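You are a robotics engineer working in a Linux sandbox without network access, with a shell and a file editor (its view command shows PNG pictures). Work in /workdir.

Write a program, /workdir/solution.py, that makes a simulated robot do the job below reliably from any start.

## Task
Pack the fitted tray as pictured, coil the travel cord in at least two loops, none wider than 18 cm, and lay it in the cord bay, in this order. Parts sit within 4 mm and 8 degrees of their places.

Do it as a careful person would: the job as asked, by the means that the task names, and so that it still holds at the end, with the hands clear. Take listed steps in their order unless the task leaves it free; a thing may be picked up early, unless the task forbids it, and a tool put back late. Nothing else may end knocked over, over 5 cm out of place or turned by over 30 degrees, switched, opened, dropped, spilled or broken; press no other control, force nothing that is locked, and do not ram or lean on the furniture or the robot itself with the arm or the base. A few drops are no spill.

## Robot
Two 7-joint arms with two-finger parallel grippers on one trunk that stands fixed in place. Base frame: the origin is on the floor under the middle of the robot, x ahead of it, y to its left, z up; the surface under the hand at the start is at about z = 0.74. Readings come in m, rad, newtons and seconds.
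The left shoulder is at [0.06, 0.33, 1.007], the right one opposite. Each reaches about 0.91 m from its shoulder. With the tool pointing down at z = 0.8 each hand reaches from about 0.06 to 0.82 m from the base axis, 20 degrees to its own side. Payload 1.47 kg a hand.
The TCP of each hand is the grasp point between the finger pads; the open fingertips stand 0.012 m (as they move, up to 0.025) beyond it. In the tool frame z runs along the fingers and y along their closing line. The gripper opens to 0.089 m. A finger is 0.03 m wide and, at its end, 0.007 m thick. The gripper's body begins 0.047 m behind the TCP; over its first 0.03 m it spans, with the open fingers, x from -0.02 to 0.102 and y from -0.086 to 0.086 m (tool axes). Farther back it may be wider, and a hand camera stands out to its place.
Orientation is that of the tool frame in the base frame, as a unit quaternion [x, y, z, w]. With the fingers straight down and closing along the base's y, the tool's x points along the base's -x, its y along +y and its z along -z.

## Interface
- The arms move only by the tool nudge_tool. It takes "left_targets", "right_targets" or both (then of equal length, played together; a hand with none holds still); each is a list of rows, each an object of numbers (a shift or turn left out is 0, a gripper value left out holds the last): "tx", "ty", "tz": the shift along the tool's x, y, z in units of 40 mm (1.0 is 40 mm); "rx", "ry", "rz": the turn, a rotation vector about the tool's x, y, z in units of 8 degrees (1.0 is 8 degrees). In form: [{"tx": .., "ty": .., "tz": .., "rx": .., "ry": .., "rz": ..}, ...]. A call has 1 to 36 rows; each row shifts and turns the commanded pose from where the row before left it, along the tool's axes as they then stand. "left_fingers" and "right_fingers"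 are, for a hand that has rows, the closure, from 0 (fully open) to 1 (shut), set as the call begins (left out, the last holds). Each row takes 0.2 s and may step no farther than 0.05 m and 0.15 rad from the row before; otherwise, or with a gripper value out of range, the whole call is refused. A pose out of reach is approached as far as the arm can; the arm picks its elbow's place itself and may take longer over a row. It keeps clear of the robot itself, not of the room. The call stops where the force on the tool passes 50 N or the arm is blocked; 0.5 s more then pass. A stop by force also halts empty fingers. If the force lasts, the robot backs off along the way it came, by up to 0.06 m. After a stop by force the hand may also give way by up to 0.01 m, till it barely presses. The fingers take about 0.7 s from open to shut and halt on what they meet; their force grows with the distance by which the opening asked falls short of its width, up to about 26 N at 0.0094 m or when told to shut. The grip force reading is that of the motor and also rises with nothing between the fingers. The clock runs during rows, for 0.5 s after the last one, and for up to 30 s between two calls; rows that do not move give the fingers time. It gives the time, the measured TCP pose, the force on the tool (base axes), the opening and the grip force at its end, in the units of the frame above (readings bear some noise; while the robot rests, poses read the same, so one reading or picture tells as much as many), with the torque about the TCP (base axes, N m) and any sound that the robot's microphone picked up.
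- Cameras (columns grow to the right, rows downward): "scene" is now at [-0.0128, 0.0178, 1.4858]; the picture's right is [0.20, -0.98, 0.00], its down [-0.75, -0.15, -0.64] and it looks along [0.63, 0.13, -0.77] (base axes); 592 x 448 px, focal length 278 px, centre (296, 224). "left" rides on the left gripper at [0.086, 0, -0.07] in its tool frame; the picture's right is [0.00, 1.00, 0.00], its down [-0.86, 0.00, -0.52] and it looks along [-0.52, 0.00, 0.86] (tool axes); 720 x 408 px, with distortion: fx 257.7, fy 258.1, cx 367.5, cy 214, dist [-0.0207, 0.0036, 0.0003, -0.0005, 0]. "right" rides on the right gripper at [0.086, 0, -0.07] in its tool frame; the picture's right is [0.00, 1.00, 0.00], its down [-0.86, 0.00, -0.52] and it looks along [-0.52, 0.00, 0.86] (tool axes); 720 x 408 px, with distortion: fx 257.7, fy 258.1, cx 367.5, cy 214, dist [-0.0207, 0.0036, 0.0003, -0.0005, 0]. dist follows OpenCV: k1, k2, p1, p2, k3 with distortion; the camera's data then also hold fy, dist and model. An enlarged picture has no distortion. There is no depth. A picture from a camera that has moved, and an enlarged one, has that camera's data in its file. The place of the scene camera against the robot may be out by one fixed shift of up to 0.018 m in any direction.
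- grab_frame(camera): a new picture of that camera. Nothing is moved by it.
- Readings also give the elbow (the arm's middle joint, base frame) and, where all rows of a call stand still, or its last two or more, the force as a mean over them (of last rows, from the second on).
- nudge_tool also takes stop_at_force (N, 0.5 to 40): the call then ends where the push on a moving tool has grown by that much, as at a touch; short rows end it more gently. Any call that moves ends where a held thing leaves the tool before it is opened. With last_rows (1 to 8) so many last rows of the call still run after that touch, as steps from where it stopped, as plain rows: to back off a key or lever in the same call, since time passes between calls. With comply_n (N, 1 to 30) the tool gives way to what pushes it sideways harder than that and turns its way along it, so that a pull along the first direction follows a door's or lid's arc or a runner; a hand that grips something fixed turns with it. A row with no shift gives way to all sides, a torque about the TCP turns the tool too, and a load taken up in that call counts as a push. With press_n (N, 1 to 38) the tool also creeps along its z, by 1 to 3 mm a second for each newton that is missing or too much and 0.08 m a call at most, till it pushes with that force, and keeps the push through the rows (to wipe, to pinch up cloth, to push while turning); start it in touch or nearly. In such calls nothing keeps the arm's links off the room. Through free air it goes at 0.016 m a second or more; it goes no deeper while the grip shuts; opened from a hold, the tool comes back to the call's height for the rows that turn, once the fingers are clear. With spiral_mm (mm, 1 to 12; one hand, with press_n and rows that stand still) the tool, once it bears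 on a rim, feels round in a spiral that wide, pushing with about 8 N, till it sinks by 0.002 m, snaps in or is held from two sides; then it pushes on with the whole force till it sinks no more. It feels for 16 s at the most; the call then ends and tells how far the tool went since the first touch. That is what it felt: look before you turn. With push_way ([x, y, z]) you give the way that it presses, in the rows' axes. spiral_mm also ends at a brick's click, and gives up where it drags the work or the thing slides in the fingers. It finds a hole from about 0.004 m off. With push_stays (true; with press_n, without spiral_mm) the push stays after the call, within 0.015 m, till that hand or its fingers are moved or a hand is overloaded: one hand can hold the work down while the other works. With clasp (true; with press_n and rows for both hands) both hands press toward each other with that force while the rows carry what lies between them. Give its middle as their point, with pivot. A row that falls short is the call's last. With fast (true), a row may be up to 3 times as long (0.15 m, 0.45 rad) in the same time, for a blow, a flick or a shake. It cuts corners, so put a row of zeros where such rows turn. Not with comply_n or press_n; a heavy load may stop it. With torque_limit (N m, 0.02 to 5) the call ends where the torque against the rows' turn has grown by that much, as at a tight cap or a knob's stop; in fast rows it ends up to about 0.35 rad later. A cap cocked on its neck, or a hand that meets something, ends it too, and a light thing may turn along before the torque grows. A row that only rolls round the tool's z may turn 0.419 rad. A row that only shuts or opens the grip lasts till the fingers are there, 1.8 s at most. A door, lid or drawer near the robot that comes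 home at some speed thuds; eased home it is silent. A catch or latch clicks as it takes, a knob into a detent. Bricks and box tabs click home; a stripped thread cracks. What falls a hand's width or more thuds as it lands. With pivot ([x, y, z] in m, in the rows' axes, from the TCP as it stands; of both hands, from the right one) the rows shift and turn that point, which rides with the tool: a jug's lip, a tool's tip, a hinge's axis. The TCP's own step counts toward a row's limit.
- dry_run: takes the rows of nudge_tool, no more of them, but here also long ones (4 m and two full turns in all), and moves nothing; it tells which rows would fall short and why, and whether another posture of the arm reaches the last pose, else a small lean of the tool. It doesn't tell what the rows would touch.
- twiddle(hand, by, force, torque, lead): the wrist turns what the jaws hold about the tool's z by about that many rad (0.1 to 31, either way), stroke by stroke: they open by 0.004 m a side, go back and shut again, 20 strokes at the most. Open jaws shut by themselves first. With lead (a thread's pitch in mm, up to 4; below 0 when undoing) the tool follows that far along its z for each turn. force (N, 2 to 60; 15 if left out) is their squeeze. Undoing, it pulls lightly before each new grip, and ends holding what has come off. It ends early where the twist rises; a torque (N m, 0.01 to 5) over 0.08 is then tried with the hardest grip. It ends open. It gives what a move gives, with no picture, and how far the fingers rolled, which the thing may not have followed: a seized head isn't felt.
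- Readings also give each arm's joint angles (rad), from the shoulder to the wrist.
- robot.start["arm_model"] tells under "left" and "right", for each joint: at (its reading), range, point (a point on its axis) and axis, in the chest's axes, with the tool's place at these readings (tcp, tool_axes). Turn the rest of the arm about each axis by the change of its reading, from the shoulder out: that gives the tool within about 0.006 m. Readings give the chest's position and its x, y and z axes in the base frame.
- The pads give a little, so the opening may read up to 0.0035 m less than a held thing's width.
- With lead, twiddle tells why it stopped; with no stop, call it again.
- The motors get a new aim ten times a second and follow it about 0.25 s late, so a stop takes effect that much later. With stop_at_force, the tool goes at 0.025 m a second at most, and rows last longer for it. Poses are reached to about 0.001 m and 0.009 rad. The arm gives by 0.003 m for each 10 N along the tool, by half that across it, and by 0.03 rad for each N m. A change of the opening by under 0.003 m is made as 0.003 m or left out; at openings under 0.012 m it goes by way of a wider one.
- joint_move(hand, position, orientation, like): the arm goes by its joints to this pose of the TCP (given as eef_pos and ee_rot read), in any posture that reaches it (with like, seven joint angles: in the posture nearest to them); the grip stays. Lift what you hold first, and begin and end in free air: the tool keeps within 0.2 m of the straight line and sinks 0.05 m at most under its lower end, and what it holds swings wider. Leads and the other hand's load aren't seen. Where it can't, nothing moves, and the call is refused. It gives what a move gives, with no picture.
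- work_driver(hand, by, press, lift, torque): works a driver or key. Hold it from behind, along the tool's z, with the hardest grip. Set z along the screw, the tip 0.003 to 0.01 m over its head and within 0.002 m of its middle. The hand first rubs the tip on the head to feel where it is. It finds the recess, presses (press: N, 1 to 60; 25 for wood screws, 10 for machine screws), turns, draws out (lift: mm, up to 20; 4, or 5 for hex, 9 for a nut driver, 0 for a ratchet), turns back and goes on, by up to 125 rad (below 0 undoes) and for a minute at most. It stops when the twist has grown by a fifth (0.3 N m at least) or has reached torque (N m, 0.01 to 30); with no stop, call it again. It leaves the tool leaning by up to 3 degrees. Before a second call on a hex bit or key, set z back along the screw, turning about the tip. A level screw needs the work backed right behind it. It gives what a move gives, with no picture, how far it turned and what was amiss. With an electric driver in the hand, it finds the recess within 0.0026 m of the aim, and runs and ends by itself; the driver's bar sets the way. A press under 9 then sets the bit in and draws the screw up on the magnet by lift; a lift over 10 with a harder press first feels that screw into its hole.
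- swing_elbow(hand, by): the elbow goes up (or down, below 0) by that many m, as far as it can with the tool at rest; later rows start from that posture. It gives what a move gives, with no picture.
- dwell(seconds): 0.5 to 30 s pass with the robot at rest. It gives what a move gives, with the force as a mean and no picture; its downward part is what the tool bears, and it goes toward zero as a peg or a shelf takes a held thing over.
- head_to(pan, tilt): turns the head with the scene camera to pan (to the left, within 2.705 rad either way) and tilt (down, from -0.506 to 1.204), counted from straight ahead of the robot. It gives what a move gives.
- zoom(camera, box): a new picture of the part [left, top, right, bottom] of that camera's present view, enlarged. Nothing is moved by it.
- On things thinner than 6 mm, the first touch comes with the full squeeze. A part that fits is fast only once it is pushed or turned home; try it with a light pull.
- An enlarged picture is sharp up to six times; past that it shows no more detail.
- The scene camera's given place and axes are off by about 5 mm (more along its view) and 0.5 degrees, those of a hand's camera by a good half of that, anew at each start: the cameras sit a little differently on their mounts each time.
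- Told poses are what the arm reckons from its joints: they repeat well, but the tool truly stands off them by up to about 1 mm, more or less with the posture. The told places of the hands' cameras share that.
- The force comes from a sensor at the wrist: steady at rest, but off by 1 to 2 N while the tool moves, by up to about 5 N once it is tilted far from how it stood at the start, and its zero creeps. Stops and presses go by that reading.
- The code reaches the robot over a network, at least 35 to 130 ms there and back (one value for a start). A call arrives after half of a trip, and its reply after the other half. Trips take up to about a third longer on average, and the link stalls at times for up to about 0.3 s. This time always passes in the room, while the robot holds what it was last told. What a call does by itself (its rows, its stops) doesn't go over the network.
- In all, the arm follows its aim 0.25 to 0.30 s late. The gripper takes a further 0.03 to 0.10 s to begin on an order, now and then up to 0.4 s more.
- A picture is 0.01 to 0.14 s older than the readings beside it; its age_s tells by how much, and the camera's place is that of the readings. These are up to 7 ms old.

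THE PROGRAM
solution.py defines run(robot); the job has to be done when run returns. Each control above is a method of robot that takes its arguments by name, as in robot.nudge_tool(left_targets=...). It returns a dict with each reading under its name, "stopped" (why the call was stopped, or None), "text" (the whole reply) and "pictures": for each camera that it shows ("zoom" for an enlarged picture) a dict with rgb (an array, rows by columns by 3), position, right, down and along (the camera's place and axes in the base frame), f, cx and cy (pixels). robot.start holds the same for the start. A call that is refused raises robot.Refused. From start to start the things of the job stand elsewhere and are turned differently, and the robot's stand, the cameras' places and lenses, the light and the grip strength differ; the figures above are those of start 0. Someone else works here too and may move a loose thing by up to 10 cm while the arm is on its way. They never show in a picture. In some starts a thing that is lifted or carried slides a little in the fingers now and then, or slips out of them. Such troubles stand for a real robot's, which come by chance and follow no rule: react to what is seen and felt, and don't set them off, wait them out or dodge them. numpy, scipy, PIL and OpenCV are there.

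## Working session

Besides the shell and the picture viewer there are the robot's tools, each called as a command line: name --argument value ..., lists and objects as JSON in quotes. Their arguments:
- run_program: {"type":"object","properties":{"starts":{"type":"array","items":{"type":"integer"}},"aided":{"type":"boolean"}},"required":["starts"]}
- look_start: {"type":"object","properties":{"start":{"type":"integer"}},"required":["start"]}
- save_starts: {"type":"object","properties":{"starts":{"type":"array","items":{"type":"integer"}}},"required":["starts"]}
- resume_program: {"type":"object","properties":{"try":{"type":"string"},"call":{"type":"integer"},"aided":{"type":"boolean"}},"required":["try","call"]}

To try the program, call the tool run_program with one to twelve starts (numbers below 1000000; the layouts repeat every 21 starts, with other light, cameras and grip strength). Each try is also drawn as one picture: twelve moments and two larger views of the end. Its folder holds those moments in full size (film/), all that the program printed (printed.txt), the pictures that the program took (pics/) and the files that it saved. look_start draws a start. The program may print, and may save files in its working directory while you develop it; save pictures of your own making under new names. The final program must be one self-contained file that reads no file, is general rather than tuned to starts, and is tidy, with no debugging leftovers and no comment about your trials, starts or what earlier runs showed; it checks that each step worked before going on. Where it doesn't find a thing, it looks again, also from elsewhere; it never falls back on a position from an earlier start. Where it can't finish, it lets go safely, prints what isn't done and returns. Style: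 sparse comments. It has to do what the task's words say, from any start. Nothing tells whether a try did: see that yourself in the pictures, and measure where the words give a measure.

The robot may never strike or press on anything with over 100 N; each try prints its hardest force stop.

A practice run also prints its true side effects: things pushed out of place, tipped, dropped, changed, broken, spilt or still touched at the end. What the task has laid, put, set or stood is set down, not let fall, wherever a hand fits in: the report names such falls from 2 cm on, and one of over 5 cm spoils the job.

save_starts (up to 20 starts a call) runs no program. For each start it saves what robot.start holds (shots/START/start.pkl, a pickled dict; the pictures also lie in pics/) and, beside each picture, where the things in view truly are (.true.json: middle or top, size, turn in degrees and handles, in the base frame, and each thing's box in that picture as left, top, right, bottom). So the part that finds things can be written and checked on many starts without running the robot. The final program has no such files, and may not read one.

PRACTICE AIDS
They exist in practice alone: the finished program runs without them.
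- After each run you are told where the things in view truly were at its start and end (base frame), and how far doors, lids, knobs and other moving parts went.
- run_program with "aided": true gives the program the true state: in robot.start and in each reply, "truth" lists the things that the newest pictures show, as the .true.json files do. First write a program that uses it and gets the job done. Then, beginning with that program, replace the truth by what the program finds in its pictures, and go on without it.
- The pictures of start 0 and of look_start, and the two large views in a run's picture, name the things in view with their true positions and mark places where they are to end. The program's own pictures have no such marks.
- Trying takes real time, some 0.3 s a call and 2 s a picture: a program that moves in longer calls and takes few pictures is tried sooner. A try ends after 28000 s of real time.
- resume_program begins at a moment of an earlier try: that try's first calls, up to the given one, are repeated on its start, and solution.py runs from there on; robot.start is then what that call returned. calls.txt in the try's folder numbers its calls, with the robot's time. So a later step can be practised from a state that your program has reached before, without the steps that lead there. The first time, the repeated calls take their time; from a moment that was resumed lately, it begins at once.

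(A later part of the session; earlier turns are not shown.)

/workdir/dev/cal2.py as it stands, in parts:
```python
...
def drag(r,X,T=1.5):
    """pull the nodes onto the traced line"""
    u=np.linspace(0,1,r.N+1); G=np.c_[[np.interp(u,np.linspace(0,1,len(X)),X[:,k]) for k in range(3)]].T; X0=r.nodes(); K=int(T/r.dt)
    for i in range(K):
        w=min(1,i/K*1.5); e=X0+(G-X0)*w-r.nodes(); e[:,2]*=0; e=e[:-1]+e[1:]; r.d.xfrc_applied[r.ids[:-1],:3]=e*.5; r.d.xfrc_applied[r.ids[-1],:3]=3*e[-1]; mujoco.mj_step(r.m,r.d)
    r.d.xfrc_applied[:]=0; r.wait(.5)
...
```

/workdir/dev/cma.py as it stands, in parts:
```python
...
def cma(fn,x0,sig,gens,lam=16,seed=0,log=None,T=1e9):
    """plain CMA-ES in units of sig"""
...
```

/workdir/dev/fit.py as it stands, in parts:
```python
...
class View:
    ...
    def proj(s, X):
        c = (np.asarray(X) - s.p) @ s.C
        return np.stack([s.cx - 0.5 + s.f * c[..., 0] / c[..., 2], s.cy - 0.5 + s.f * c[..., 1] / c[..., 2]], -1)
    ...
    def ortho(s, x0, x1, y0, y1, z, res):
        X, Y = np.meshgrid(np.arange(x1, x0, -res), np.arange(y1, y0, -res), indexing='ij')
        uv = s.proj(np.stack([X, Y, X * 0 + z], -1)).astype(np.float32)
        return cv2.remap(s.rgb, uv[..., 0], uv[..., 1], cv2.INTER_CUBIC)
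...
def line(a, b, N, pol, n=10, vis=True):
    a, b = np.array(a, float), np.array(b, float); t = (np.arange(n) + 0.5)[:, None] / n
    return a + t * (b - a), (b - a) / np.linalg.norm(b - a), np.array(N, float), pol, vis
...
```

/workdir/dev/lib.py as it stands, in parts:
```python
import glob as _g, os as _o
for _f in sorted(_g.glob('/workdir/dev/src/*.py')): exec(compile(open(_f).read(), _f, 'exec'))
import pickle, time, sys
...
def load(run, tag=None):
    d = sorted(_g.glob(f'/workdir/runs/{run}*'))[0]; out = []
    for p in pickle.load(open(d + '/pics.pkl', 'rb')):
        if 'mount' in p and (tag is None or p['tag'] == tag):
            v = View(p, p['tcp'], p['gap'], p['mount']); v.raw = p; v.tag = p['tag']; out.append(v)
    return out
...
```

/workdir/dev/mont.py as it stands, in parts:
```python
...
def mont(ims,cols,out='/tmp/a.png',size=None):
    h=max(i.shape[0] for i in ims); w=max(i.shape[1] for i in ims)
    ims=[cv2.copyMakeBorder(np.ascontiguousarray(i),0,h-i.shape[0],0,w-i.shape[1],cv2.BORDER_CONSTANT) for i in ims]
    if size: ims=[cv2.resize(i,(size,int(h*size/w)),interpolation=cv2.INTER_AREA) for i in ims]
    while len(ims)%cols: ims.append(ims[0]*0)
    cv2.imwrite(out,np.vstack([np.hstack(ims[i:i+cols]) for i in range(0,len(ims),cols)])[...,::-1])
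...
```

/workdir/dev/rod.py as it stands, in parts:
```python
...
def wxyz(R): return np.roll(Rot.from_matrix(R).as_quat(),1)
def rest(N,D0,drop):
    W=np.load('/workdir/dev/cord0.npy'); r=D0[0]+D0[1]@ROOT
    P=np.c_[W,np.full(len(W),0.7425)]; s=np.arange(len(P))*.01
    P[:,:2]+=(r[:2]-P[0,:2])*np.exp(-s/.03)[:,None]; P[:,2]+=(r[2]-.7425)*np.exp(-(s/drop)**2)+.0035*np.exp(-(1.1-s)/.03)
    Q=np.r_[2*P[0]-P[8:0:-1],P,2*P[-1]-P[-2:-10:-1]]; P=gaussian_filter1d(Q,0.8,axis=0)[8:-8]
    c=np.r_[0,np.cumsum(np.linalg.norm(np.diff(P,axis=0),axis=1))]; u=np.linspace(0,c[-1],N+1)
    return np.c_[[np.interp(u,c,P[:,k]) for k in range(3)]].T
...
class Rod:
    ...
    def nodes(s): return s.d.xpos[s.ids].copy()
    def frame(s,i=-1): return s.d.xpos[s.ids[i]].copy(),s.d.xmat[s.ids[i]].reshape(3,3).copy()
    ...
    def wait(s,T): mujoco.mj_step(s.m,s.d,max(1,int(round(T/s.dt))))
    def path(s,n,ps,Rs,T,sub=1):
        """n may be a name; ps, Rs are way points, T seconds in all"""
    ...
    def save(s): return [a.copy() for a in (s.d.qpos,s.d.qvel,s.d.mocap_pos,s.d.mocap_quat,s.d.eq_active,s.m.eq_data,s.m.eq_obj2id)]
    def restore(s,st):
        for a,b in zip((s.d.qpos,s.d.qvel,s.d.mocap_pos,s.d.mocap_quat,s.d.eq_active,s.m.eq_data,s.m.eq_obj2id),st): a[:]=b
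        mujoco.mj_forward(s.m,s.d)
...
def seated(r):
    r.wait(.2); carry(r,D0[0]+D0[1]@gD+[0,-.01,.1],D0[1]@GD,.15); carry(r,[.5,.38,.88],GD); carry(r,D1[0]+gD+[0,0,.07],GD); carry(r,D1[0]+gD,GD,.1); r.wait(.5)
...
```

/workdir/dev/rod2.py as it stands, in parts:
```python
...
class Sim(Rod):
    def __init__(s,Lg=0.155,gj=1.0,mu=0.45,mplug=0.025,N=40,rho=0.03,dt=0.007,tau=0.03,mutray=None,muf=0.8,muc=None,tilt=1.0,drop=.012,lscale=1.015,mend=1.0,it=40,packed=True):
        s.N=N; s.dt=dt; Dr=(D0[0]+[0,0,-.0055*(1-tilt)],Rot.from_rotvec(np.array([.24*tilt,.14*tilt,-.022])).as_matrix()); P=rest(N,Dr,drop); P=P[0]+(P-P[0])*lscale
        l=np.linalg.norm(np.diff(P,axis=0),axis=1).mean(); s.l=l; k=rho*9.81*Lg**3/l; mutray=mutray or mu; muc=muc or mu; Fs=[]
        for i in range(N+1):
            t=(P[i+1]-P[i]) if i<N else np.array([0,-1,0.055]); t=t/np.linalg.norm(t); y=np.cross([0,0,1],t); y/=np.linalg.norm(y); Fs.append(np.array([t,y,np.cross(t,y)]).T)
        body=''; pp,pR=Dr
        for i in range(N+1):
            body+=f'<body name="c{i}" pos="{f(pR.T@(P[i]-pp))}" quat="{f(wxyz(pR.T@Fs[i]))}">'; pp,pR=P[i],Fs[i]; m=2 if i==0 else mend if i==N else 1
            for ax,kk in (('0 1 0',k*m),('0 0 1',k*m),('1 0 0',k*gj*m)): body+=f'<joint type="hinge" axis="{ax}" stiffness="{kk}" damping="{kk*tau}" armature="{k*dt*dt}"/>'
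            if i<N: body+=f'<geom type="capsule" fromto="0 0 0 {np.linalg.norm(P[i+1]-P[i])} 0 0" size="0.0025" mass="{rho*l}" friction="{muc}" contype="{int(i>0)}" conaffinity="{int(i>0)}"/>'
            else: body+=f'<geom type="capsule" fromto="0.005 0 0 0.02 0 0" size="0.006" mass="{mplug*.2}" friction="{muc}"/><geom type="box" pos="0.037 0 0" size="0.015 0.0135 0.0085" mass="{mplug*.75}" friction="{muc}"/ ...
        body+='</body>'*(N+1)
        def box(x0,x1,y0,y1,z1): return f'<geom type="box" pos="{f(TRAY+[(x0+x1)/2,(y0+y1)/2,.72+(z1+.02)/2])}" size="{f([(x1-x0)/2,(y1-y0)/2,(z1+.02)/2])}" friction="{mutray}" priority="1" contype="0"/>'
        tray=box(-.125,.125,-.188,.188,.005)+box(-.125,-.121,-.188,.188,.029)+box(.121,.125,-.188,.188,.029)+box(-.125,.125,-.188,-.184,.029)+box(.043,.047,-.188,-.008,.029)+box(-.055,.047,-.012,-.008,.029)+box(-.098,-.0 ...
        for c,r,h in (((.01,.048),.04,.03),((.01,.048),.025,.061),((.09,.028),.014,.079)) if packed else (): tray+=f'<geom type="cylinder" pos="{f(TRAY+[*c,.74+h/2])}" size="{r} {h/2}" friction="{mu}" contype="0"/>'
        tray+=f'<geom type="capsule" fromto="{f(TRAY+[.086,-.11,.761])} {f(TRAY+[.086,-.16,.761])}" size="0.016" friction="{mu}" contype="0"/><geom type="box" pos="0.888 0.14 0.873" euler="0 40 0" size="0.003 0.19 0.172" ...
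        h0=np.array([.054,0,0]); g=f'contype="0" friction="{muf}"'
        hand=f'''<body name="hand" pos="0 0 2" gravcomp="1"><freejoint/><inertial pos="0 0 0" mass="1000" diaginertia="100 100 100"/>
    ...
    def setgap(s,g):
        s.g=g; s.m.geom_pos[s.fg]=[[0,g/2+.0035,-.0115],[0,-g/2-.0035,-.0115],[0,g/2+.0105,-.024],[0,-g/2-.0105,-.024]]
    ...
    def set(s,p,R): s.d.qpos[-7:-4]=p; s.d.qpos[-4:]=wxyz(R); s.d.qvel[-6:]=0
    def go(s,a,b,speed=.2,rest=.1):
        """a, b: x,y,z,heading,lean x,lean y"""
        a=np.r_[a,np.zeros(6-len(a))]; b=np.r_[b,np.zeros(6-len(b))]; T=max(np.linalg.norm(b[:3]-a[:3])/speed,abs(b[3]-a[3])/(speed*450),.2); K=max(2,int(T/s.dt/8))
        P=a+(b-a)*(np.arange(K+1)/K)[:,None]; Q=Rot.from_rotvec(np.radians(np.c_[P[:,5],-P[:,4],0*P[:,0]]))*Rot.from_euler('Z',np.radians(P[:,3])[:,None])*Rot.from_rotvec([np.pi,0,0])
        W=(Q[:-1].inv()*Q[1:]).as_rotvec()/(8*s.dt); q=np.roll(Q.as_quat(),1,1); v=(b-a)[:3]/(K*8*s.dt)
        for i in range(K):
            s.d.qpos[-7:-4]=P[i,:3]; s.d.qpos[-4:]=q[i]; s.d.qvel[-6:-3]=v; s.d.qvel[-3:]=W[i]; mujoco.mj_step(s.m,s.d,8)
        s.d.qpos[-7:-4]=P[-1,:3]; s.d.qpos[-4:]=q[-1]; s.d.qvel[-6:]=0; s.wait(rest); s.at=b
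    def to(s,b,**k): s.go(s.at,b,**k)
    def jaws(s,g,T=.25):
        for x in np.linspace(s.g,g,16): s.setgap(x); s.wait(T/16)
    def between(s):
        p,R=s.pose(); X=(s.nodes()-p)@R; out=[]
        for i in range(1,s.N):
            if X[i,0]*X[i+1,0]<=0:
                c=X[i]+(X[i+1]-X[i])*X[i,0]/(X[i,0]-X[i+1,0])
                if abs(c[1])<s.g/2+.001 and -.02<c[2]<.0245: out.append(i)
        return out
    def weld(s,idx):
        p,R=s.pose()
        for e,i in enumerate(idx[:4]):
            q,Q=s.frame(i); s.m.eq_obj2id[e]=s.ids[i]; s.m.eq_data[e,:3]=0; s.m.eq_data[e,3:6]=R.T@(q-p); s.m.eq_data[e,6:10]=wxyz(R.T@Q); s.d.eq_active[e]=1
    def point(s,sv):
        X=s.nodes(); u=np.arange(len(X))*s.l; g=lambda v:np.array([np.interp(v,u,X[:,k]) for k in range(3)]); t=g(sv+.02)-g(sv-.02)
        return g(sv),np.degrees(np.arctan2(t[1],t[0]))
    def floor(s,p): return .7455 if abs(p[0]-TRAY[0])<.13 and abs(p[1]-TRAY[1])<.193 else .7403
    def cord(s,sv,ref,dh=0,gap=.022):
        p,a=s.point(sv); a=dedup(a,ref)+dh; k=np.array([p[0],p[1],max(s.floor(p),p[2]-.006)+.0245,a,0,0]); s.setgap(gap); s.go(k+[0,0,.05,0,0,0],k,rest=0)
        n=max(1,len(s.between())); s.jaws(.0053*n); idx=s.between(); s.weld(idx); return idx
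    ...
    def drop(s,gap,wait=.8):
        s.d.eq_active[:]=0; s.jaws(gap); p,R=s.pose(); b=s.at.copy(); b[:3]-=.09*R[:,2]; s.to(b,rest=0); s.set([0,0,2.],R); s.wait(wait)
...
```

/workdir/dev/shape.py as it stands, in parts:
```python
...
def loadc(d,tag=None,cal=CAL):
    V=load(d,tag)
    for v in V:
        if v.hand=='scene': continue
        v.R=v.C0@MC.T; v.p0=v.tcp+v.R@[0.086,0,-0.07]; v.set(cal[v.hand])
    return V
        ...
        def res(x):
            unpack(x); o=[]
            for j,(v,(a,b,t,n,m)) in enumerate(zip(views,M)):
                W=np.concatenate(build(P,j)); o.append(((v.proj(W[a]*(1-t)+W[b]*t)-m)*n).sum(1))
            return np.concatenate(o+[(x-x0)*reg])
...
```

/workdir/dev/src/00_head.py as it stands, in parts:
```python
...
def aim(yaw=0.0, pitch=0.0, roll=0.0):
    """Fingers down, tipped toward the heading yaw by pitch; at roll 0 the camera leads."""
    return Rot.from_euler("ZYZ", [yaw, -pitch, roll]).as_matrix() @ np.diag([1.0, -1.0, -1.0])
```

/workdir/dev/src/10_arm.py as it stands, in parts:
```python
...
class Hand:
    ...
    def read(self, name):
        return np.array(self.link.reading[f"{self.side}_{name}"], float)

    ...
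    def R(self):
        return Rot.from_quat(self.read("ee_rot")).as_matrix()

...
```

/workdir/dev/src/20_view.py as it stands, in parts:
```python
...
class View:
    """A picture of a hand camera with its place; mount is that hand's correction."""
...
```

View /tmp/a.png

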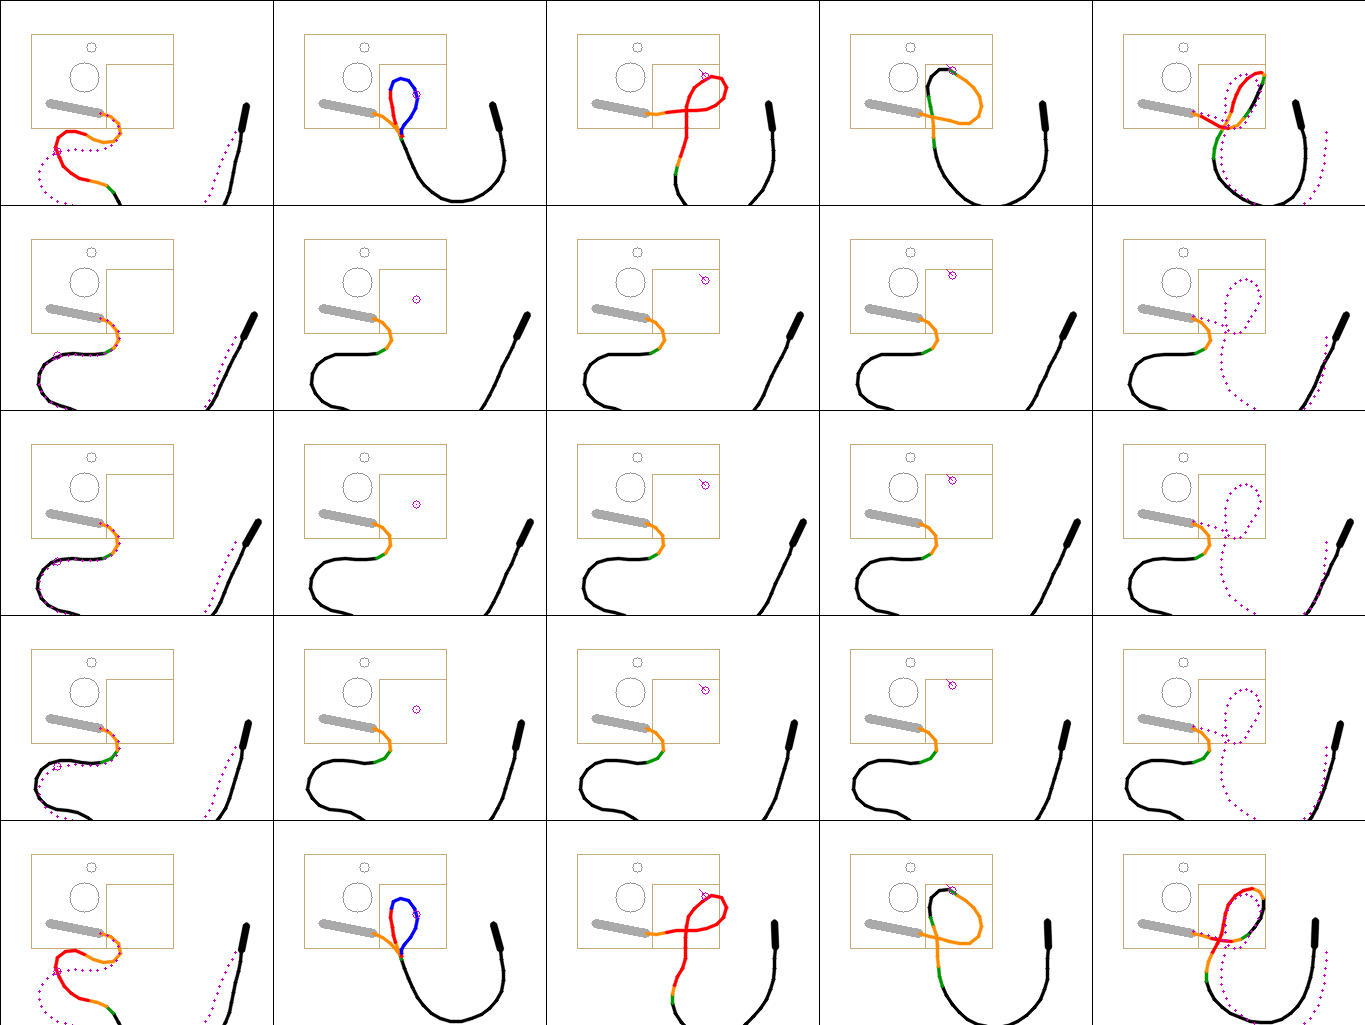

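```bash
cd /workdir; cat dev/cma.py; python3 - <<'E'
s=open('dev/rod2.py').read()
s=s.replace("mend=1.0,it=40,packed=True):","mend=1.0,it=40,packed=True,dr=(0,0,0),dz=0,mroot=2):")
s=s.replace("P=rest(N,Dr,drop);","Q=Dr[1]@Rot.from_rotvec(dr).as_matrix(); Dr=(Dr[0]+Dr[1]@ROOT-Q@ROOT+[0,0,dz],Q); P=rest(N,Dr,drop);").replace("m=2 if i==0","m=mroot if i==0")
s=s.replace("k=np.array([p[0],p[1],max(s.floor(p),p[2]-.006)+.0245,a,0,0])","k=np.array([p[0],p[1],max(s.floor(p),p[2]-.006)+.0243,a,0,0])")
s=s.replace("-.02<c[2]<.0245","-.02<c[2]<.026")
open('dev/rod2.py','w').write(s)
E
cat > dev/cal3.py <<'E'
from rod2 import *; from cal2 import drag,res,A,B; import rodcal,sys,pickle
from shape import View,map_coordinates
S=[]
for p in pickle.load(open('runs/013_start0/pics.pkl','rb')):
    if 'mount' not in p:
        v=View(p); g=v.rgb.mean(2).astype(np.float32); bh=cv2.morphologyEx(cv2.GaussianBlur(g,(0,0),.6),cv2.MORPH_BLACKHAT,np.ones((11,11),np.uint8))
        v.dt=cv2.distanceTransform((~((bh>28)&(g<95))).astype(np.uint8),cv2.DIST_L2,3)/v.f*900; S.append(v)
def kw(x): return dict(Lg=np.exp(x[0]),gj=np.exp(x[1]),mu=np.exp(x[2]),mutray=np.exp(x[3]),muc=np.exp(x[4]),mplug=np.exp(x[5]),dr=x[6:9],dz=max(x[9],-.012),drop=np.exp(x[10]),lscale=x[11],mroot=np.exp(x[12]),tau=np.exp(x[13]))
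def play(x,ims=None):
    r=Sim(packed=False,**kw(x)); off=np.array([x[14],x[15],0]); seated(r); drag(r,A,2.5); st=r.save(); a=res(r); e=[np.linalg.norm(a-A,axis=1).mean()*1000,np.linalg.norm(a-A,axis=1)[:25].mean()*2000]
    k=np.array([*r.point(.31*r.l*r.N/1.1)[0][:2],.7646,-180,0,0]); r.setgap(.04); r.go(k+[0,0,.05,0,0,0],k); r.jaws(.0053); r.weld(r.between()); k[:3]=.4154,.2621,.7655
    mid=np.array([.591,.003,.934,14,0,0]); up=k+(mid-k)*[.15,.15,0,.1,0,0]; up[2]+=.08
    for k,v in zip((up,mid,[.64,-.04,.85,120,-16,-15],[.654,.03,.788,55,-16,-15]),S):
        r.to(np.array(k,float),speed=.15,rest=.5); X=res(r)
        if k is not up: e.append(np.nanmean(np.minimum(map_coordinates(v.dt,v.proj(X[:70]+off).T[::-1],order=1,cval=np.nan),50)))
        if ims is not None: ims.append((v,X+off))
    r.drop(.016,1.5); b=res(r); e.append(np.linalg.norm(b-B,axis=1)[:70].mean()*500)
    if ims is not None: print((b[::10,2]*1000-740).round(),(a[:25:4,2]*1000-740).round(),(A[:25:4,2]*1000-740).round())
    r.restore(st); a=np.radians(-26); d=np.array([np.cos(a),np.sin(a),0]); c=np.array([.527,-.256,.748]); p=c-.006*d+[0,0,.018]; r.setgap(.04)
    q,Q=r.frame(); F=Rot.from_euler('ZY',[a,-.09]).as_matrix(); R=aim(a); r.set(p,R); r.at=np.r_[p,-26,0,0]; r.weld([r.N]); r.m.eq_data[0,3:6]=R.T@(c-.0345*F[:,0]-p); r.m.eq_data[0,6:10]=wxyz(R.T@F); r.wait(.2); r.to(r.at+[0,0,.1,0,0,0]); out={}
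    for x_,y,z,h,tag in [(0.4, -0.55, 0.85, -90, 'a'), (0.42, -0.3, 0.8, -90, 'b'), (0.45, -0.25, 1.25, -90, 'c'), (0.45, -0.25, 1.25, 90, 'd'), (0.45, -0.45, 1.2, 150, 'e'), (0.55, -0.1, 1.0, 180, 'f'), (0.586, 0.012, 0.88, 200, 'g'), (0.586, 0.012, 0.773, 200, 'h')]:
        r.to(np.array([x_,y,z,h,0,0]),rest=.6); out[tag]=r.nodes()
    for v in rodcal.V:
        if v.tag in out:
            d=map_coordinates(v.dt,v.proj(out[v.tag]+off).T[::-1],order=1,cval=np.nan); e.append(np.nanmean(np.minimum(d,50))*.5 if np.isfinite(d).sum()>10 else 25)
    return np.array(e)
def cost(x,g=0):
    try: return float(np.nan_to_num(play(x).mean(),nan=99))
    except Exception: return 99.
if __name__=='__main__':
    from cma import cma
    x=np.r_[np.log([.155,1,.45,.45,.45,.025]),0,0,0,0,np.log(.02),1.01,np.log(2),np.log(.03),0,0]
    if os.path.exists('dev/fit3.npy'): x=np.load('dev/fit3.npy')
    print(play(x,[]).round(1),flush=True)
    if len(sys.argv)>1:
        m,b=cma(cost,x,[.08,.25,.25,.3,.3,.4,.2,.2,.1,.01,.5,.006,.4,.4,.003,.003],1000,lam=16,T=float(sys.argv[1])); np.save('dev/fit3.npy',m); print('FINAL',kw(m),play(m,[]).round(1))
E
time python3 dev/cal3.py && (nohup python3 dev/cal3.py 1500 > /tmp/fit3.log 2>&1 &)
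```

```text
import numpy as np,time
from multiprocessing import Pool
def cma(fn,x0,sig,gens,lam=16,seed=0,log=None,T=1e9):
    """plain CMA-ES in units of sig"""
    x0=np.array(x0,float); sig=np.array(sig,float); n=len(x0); rng=np.random.default_rng(seed); mu=lam//2
    w=np.log(mu+.5)-np.log(np.arange(1,mu+1)); w/=w.sum(); me=1/(w**2).sum()
    cc=(4+me/n)/(n+4+2*me/n); cs=(me+2)/(n+me+5); c1=2/((n+1.3)**2+me); cm=min(1-c1,2*(me-2+1/me)/((n+2)**2+me)); ds=1+cs+2*max(0,np.sqrt((me-1)/(n+1))-1)
    m=np.zeros(n); C=np.eye(n); s=1.; pc=np.zeros(n); ps=np.zeros(n); chi=np.sqrt(n)*(1-1/(4*n)); best=(1e18,x0); t0=time.time()
    with Pool(2) as pool:
        for g in range(gens):
            D,B=np.linalg.eigh(C); D=np.sqrt(np.maximum(D,1e-12)); Z=rng.normal(size=(lam,n)); Y=Z*D@B.T; X=x0+(m+s*Y)*sig
            F=np.array(pool.starmap(fn,[(x,g) for x in X],1)); i=np.argsort(F)[:mu]
            if F[i[0]]<best[0]: best=(F[i[0]],X[i[0]])
            y=w@Y[i]; m=m+s*y; ps=(1-cs)*ps+np.sqrt(cs*(2-cs)*me)*(B@(w@Z[i])); pc=(1-cc)*pc+np.sqrt(cc*(2-cc)*me)*y
            C=(1-c1-cm)*C+c1*np.outer(pc,pc)+cm*(Y[i].T*w)@Y[i]; s*=np.exp(cs/ds*(np.linalg.norm(ps)/chi-1))
            print(g,round(F.min(),2),round(float(np.median(F)),2),'s',round(s,2),np.round(x0+m*sig,3).tolist(),flush=True)
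            if time.time()-t0>T: break
    return x0+m*sig,best
[41. 29.  9.  3.  2.  2.  2.  2.  2.  2.  3.  8.] [41. 40. 35. 24. 15.  9.  5.] [41. 42. 43. 32. 24. 15.  8.]
[  5.9  16.5  41.2  41.2  40.9 114.3   1.8   4.7   2.6   0.8   2.9   5.8   3.9   5.3]
real	0m4.965s
user	0m4.379s
sys	0m0.281s
```

```bash
cd /workdir; pkill -f cal3.py; python3 - <<'E'
s=open('dev/rod2.py').read()
s=s.replace("""        for x in np.linspace(s.g,g,16): s.setgap(x); s.wait(T/16)""","""        mu=s.m.geom_friction[s.fg,0].copy()
        if g<s.g: s.m.geom_friction[s.fg,0]=.05
        for x in np.linspace(s.g,g,16): s.setgap(x); s.wait(T/16)
        s.m.geom_friction[s.fg,0]=mu""").replace("""g=f'contype="0" friction="{muf}"'""","""g=f'contype="0" friction="{muf}" priority="1"'""")
s=s.replace("abs(c[1])<s.g/2+.001","abs(c[1])<s.g/2+.002")
open('dev/rod2.py','w').write(s)
E
time python3 dev/cal3.py && (nohup python3 dev/cal3.py 1500 > /tmp/fit3.log 2>&1 &)
```

```text
[41. 55. 12. 32. 88. 45. 22.  6.  2.  3.  3.  8.] [41. 40. 35. 24. 15.  9.  5.] [41. 42. 43. 32. 24. 15.  8.]
[ 5.9 16.5 11.4  7.4 12.9 21.6  1.8  4.7  2.6  0.8  2.9  5.8  3.9  5.3]
real	0m4.214s
user	0m4.023s
sys	0m0.095s
```

```bash
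cd /workdir; cat dev/parts1.py | head -40; cat dev/parts2.py | head -60; python3 - <<'E'
import json,glob
names=['diffuser bowl','styling nozzle','plug adapter','heat spray','heat spray cap','round brush']
for k in range(20):
    T={}
    for f in glob.glob(f'shots/{k}/pics/*.true.json'):
        j=json.load(open(f))
        for t in (j if isinstance(j,list) else j.get('things',j)): T[t['name']]=t
    tr=T.get('fitted tray',T.get('cord bay',{})); print(k,tr.get('centre',tr.get('top',[0,0]))[:2],' '.join('%.2f,%.2f,%4d|'%(*T[n]['centre'][:2],T[n]['yaw']) if n in T else '----' for n in names))
E
```

```text
from shape import *
A=loadc('runs/006_start0'); ims=[]
def lathe(P,j):
    rs=[ring(z,r) for z,r in zip(P['z'],P['r'])]
    return [p+np.r_[P['c'],0.74]+np.r_[P['d'][2*j:2*j+2],0] for p in loft(rs)+[rs[-1]]]
for tag,c,z,r in (('diffuser bowl',[.6,-.26],[0,.004,.012,.02,.028,.036,.056],[.04,.04,.0385,.0355,.031,.0255,.025]),
                  ('heat spray cap',[.511,-.308],[0,.0225,.024],[.014,.014,.0126]),
                  ('heat spray',[.748,-.352],[0,.0485,.05,.0501,.057,.058,.0581,.069,.07],[.014,.014,.0125,.0103,.0103,.009,.0055,.0055,.0048])):
    V=[v for v in A if v.tag==tag]; P=dict(c=c,z=z,r=r,d=np.zeros(8))
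    P=sfit(V,lathe,P,['c'],[10,6],1); P=sfit(V,lathe,P,['d'],[6],1); P=sfit(V,lathe,P,['d','r'],[8,5,3],1); P=sfit(V,lathe,P,['d','r','z'],[3,3],1,reg=600); pr(P); ims+=show(V,lathe,P,1)
def noz(P,j):
    rs=[ring(z,a,b,2+e*100) for z,a,b,e in zip(P['z'],P['a'],P['b'],P['e'])]
    return [p@Rz(P['yaw'][0]*30).T+np.r_[P['c'],0.74]+np.r_[P['d'][2*j:2*j+2],0] for p in loft(rs)+[rs[-1]]]
V=[v for v in A if v.tag=='styling nozzle']
P=dict(c=[.854,-.149],yaw=np.radians(129)/30,z=[0,.016,.026,.036,.046,.054],a=[.0255,.0255,.026,.027,.028,.028],b=[.0255,.0255,.021,.014,.008,.007],e=[0,0,.002,.005,.01,.01],d=np.zeros(8))
P=sfit(V,noz,P,['c'],[12,6],1); P=sfit(V,noz,P,['d','a','b','yaw','e'],[8,5,3,3],1);P=sfit(V,noz,P,['d','a','b','yaw','e','z'],[3,3],1,reg=600); pr(P); ims+=show(V,noz,P,1)
mont([i[:,155:565] for i in ims],4,size=330)
from shape import *
A=loadc('runs/006_start0'); ims=[]
AX=np.array([[0,0,1],[1,0,0],[0,1,0.]])   # loft z -> x
def dryer(P,j):
    bar=[p@AX.T for p in loft([ring(z,r,n=32) for z,r in zip(P['z'],P['r'])])]
    hx,ha=P['hp']; Rh=Rz(-np.pi/2-ha*10)
    han=[(p@AX.T)@Rh.T+[hx,0,0] for p in loft([ring(z,a,b,e,n=32) for z,a,b,e in zip(P['hz'],P['ha'],P['hb'],[2+100*P['e'][0]]*4+[2,2,2])])]
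    R=Rot.from_rotvec(P['rot']*10).as_matrix()
    return [p@R.T+P['c']+np.r_[P['d'][2*j:2*j+2],0] for p in bar+han]
V=[v for v in A if v.tag=='dryer']
P=dict(c=[.65,.504,.778],rot=[.012,.003,-.003],z=[0,.003,.01,.02,.032,.06,.08,.1,.12,.14,.162],r=[.01,.017,.026,.032,.0355,.036,.034,.028,.023,.021,.02],
  hp=[.055,.017],hz=[.025,.05,.10,.118,.12,.135],ha=[.017,.017,.016,.012,.006,.004],hb=[.015,.015,.014,.011,.006,.004],e=.007,d=np.zeros(10))
P=sfit(V,dryer,P,['c','rot','hp'],[25,15,8],step=8,reg=30);P=sfit(V,dryer,P,['c','rot','hp','r','ha','hb'],[8,5,3],step=8)
P=sfit(V,dryer,P,['c','rot','hp','r','ha','hb','hz','e','d'],[4,3,3],step=8,reg=300); pr(P); ims+=show(V,dryer,P)[:4]
def brush(P,j):
    pc=[p@AX.T for p in loft([ring(z,r,n=32) for z,r in zip(P['z'],P['r'])])]
    R=Rot.from_euler('ZY',P['rot']*10).as_matrix()
    return [p@R.T+P['c']+np.r_[P['d'][2*j:2*j+2],0] for p in pc]
V=[v for v in A if v.tag=='round brush']
P=dict(c=[.757,-.195,.755],rot=[-.1484,0],z=[-.075,-.073,.007,.0071,.075],r=[.006,.008,.008,.016,.016],d=np.zeros(8))
P=sfit(V,brush,P,['c','rot'],[10,6]);P=sfit(V,brush,P,['c','rot','r','z','d'],[5,3,3],reg=300); pr(P); ims+=show(V,brush,P)[:2]
def ada(P,j):
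    def rr(z,a,b,r):
        t=np.linspace(0,np.pi/2,5); return np.concatenate([np.c_[sx*(a-r+r*np.cos(t)),sy*(b-r+r*np.sin(t)),0*t+z] for sx in(-1,1) for sy in(-1,1)])
    a,b,r=P['s']; q=.3*r
    pc=[np.r_[rr(q,a-q,b-q,r-q),rr(r,a,b,r),rr(.04-r,a,b,r),rr(.04-q,a-q,b-q,r-q),rr(.04,a-r,b-r,0)]]
    return [p@Rz(P['yaw'][0]*30).T+P['c']+np.r_[P['d'][2*j:2*j+2],0] for p in pc]
V=[v for v in A if v.tag=='plug adapter']
P=dict(c=[.644,-.136,.74],yaw=np.radians(-63)/30,s=[.019,.016,.003],d=np.zeros(8))
P=sfit(V,ada,P,['c','yaw'],[10,6]);P=sfit(V,ada,P,['c','yaw','s','d'],[5,3,3],reg=300); pr(P); ims+=show(V,ada,P)[:2]
def plug(P,j):
    pc=[p@AX.T for p in loft([ring(z,a,b,e,n=32) for z,a,b,e in zip(P['z'],P['a'],P['b'],[2,2,2.4,2.8,3,3])])]
    R=Rot.from_euler('ZY',P['rot']*10).as_matrix()
    return [p@R.T+P['c']+np.r_[P['d'][2*j:2*j+2],0] for p in pc]
V=[v for v in A if v.tag=='travel dryer plug']
P=dict(c=[.464,-.223,.748],rot=[-.157,-.006],z=[-.0345,-.016,-.013,.012,.013,.018],a=[.005,.007,.01,.015,.017,.017],b=[.005,.0065,.007,.008,.009,.009],d=np.zeros(8))
P=sfit(V,plug,P,['c','rot'],[12,6]);P=sfit(V,plug,P,['c','rot','a','b','z','d'],[6,4,3],reg=300); pr(P); ims+=show(V,plug,P)[:1]
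mont(ims,3,size=560)
O=loadc('runs/005_start0','tray')[:5]+[v for v in A if v.tag=='cradle']
ims=[]
for z in (0.756,0.770,0.776,0.783):
    I=np.array([v.ortho(0.495,0.755,-0.085,0.305,z,0.0005) for v in O]).astype(float); I[I.sum(3)<130]=np.nan
    ims.append(np.clip((np.nan_to_num(np.nanmean(I,0))-60)*1.9,0,255).astype(np.uint8))
mont(ims,2,'/tmp/b.png')
0 [0.625, 0.11] 0.60,-0.26, -70| 0.85,-0.15, 129| 0.65,-0.14, -63| 0.75,-0.35, 129| 0.51,-0.31, -66| 0.76,-0.20, -85|
1 [0.625, 0.11] 0.62,-0.19,-131| 0.86,-0.17,  81| 0.47,-0.30,-165| 0.68,-0.35,-170| 0.63,-0.27,  91| 0.76,-0.22, -90|
2 [0.625, 0.06] 0.56,-0.27, -88| 0.66,-0.20, -99| 0.89,-0.18,  78| 0.71,-0.41, -59| 0.80,-0.20,  58| 0.74,-0.25, -88|
3 [0.675, 0.06] 0.73,-0.36,  95| 0.59,-0.20,-115| 0.93,-0.31, 179| 0.59,-0.29,-167| 0.56,-0.37, 139| 0.81,-0.28, -91|
4 [0.675, 0.06] 0.88,-0.36, -34| 0.57,-0.39, -30| 0.68,-0.31, -17| 0.74,-0.41, -62| 0.59,-0.26, -99| 0.75,-0.27, -91|
5 [0.675, 0.06] 0.77,-0.32,  85| 0.67,-0.24, -92| 0.59,-0.18, -22| 0.66,-0.33, 130| 0.42,-0.40,-164| 0.87,-0.27, -75|
6 [0.625, 0.11] 0.55,-0.15, -70| 0.92,-0.18,-130| 0.40,-0.28,   6| 0.60,-0.25, 179| 0.62,-0.36,-149| 0.75,-0.23, -89|
7 [0.625, 0.11] 0.67,-0.22, -88| 0.90,-0.21,  29| 0.42,-0.37, -84| 0.53,-0.16, -32| 0.40,-0.16,-163| 0.77,-0.20, -91|
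8 [0.586, -0.038] 0.66,-0.24,  88| 0.83,-0.23, 167| 0.55,-0.18, -80| 0.56,-0.37, -35| 0.73,-0.39,  15| 0.76,-0.26, -90|
9 [0.625, 0.06] 0.86,-0.26,-149| 0.68,-0.19,-114| 0.53,-0.22,-123| 0.62,-0.30,  94| 0.65,-0.38, -50| 0.76,-0.26, -88|
10 [0.625, 0.11] 0.62,-0.21, 171| 0.91,-0.17,-166| 0.53,-0.28,   6| 0.37,-0.21, -81| 0.54,-0.34, -55| 0.74,-0.21, -87|
11 [0.675, 0.06] 0.63,-0.25,   3| 0.75,-0.17, -87| 0.90,-0.19,  40| 0.50,-0.35,-110| 0.69,-0.37, -67| 0.82,-0.30,-101|
12 [0.625, 0.06] 0.62,-0.27, -87| 0.83,-0.23,-122| 0.46,-0.40,  71| 0.57,-0.38,  20| 0.66,-0.19,  82| 0.76,-0.23, -92|
13 [0.625, 0.11] 0.66,-0.32,  82| 0.66,-0.20,-118| 0.41,-0.32,  -8| 0.53,-0.35,  98| 0.84,-0.19, -34| 0.74,-0.18, -89|
14 [0.625, 0.11] 0.70,-0.24, -95| 0.57,-0.20,-123| 0.55,-0.28,  26| 0.80,-0.30,  33| 0.69,-0.36, -52| 0.86,-0.18, -58|
15 [0.625, 0.11] 0.60,-0.18, -93| 0.88,-0.16,  63| 0.46,-0.36, -66| 0.68,-0.38,   6| 0.60,-0.29, -93| 0.75,-0.20, -97|
16 [0.625, 0.06] 0.85,-0.20, -71| 0.41,-0.37,-173| 0.57,-0.27, -60| 0.68,-0.22,  29| 0.81,-0.33, 171| 0.76,-0.26, -90|
17 [0.625, 0.11] 0.65,-0.21, -57| 0.55,-0.26, -78| 0.86,-0.16,  63| 0.81,-0.33, -85| 0.52,-0.38,-129| 0.75,-0.20, -89|
18 [0.625, 0.06] 0.86,-0.24, -20| 0.71,-0.40, -14| 0.60,-0.34, -95| 0.66,-0.29,-138| 0.50,-0.36,-131| 0.74,-0.27, -81|
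19 [0.675, 0.06] 0.71,-0.31, -70| 0.66,-0.20, -78| 0.88,-0.17, -18| 0.59,-0.35,  21| 0.75,-0.43,  81| 0.83,-0.29,-105|
```

```bash
cd /workdir; cat > /tmp/t.py <<'E'
import sys; sys.path.insert(0,'/workdir/dev')
from shape import *
O=loadc('runs/005_start0','tray')[:5]+loadc('runs/006_start0','cradle'); ims=[]
for z in (0.7575,0.764,0.783):
    I=np.array([v.ortho(0.495,0.755,-0.085,0.305,z,0.0005) for v in O]).astype(float); I[I.sum(3)<130]=np.nan
    im=np.ascontiguousarray(np.clip((np.nan_to_num(np.nanmean(I,0))-60)*1.9,0,255).astype(np.uint8))
    for y in np.arange(-.18,.19,.02): u=int((.195-y)/.0005); cv2.line(im,(u,0),(u,6),(255,0,0)); cv2.putText(im,'%d'%round(y*100),(u-8,17),0,.35,(255,0,0))
    for x in np.arange(-.12,.13,.02): u=int((.13-x)/.0005); cv2.line(im,(0,u),(6,u),(255,0,0)); cv2.putText(im,'%d'%round(x*100),(7,u+4),0,.35,(255,0,0))
    ims.append(im)
mont(ims[1:],2)
E
python3 /tmp/t.py 2>/dev/null; tail -1 /tmp/fit3.log; python3 -c "
import pickle;P=pickle.load(open('dev/P2tcp.pkl','rb'));print({k:(x*1000).round(2).tolist() for k,x in P.items()})"
```

```text
3 6.23 7.4 s 0.98 [-1.965, 0.275, -0.629, -0.828, -1.044, -3.907, 0.152, -0.378, 0.017, 0.012, -4.157, 1.002, 0.0, -3.671, -0.005, -0.002]
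{'left': [-2.14, 1.43, -11.06, 0.05, -0.67, 2.19], 'right': [-2.81, -0.81, -0.1, -3.11, -2.33, -3.48], 'half': [125.31, 189.91], 'h': [28.76], 'noz': [89.42, 151.61, 17.52, 30.86, 28.48], 'spr': [90.05, 28.4, 17.4, 19.29, 16.86], 'dif': [9.18, 48.65, 17.55, 45.53, 43.12], 'ada': [90.02, 86.01, 17.53, 21.38, 24.42], 'div': [42.63, 46.36, -11.84, -8.07, 29.08], 'off': [0.0, 0.0], 'sh': [0.0, 0.0, 0.0], 'shr': [0.0, 0.0, 0.0]}
```

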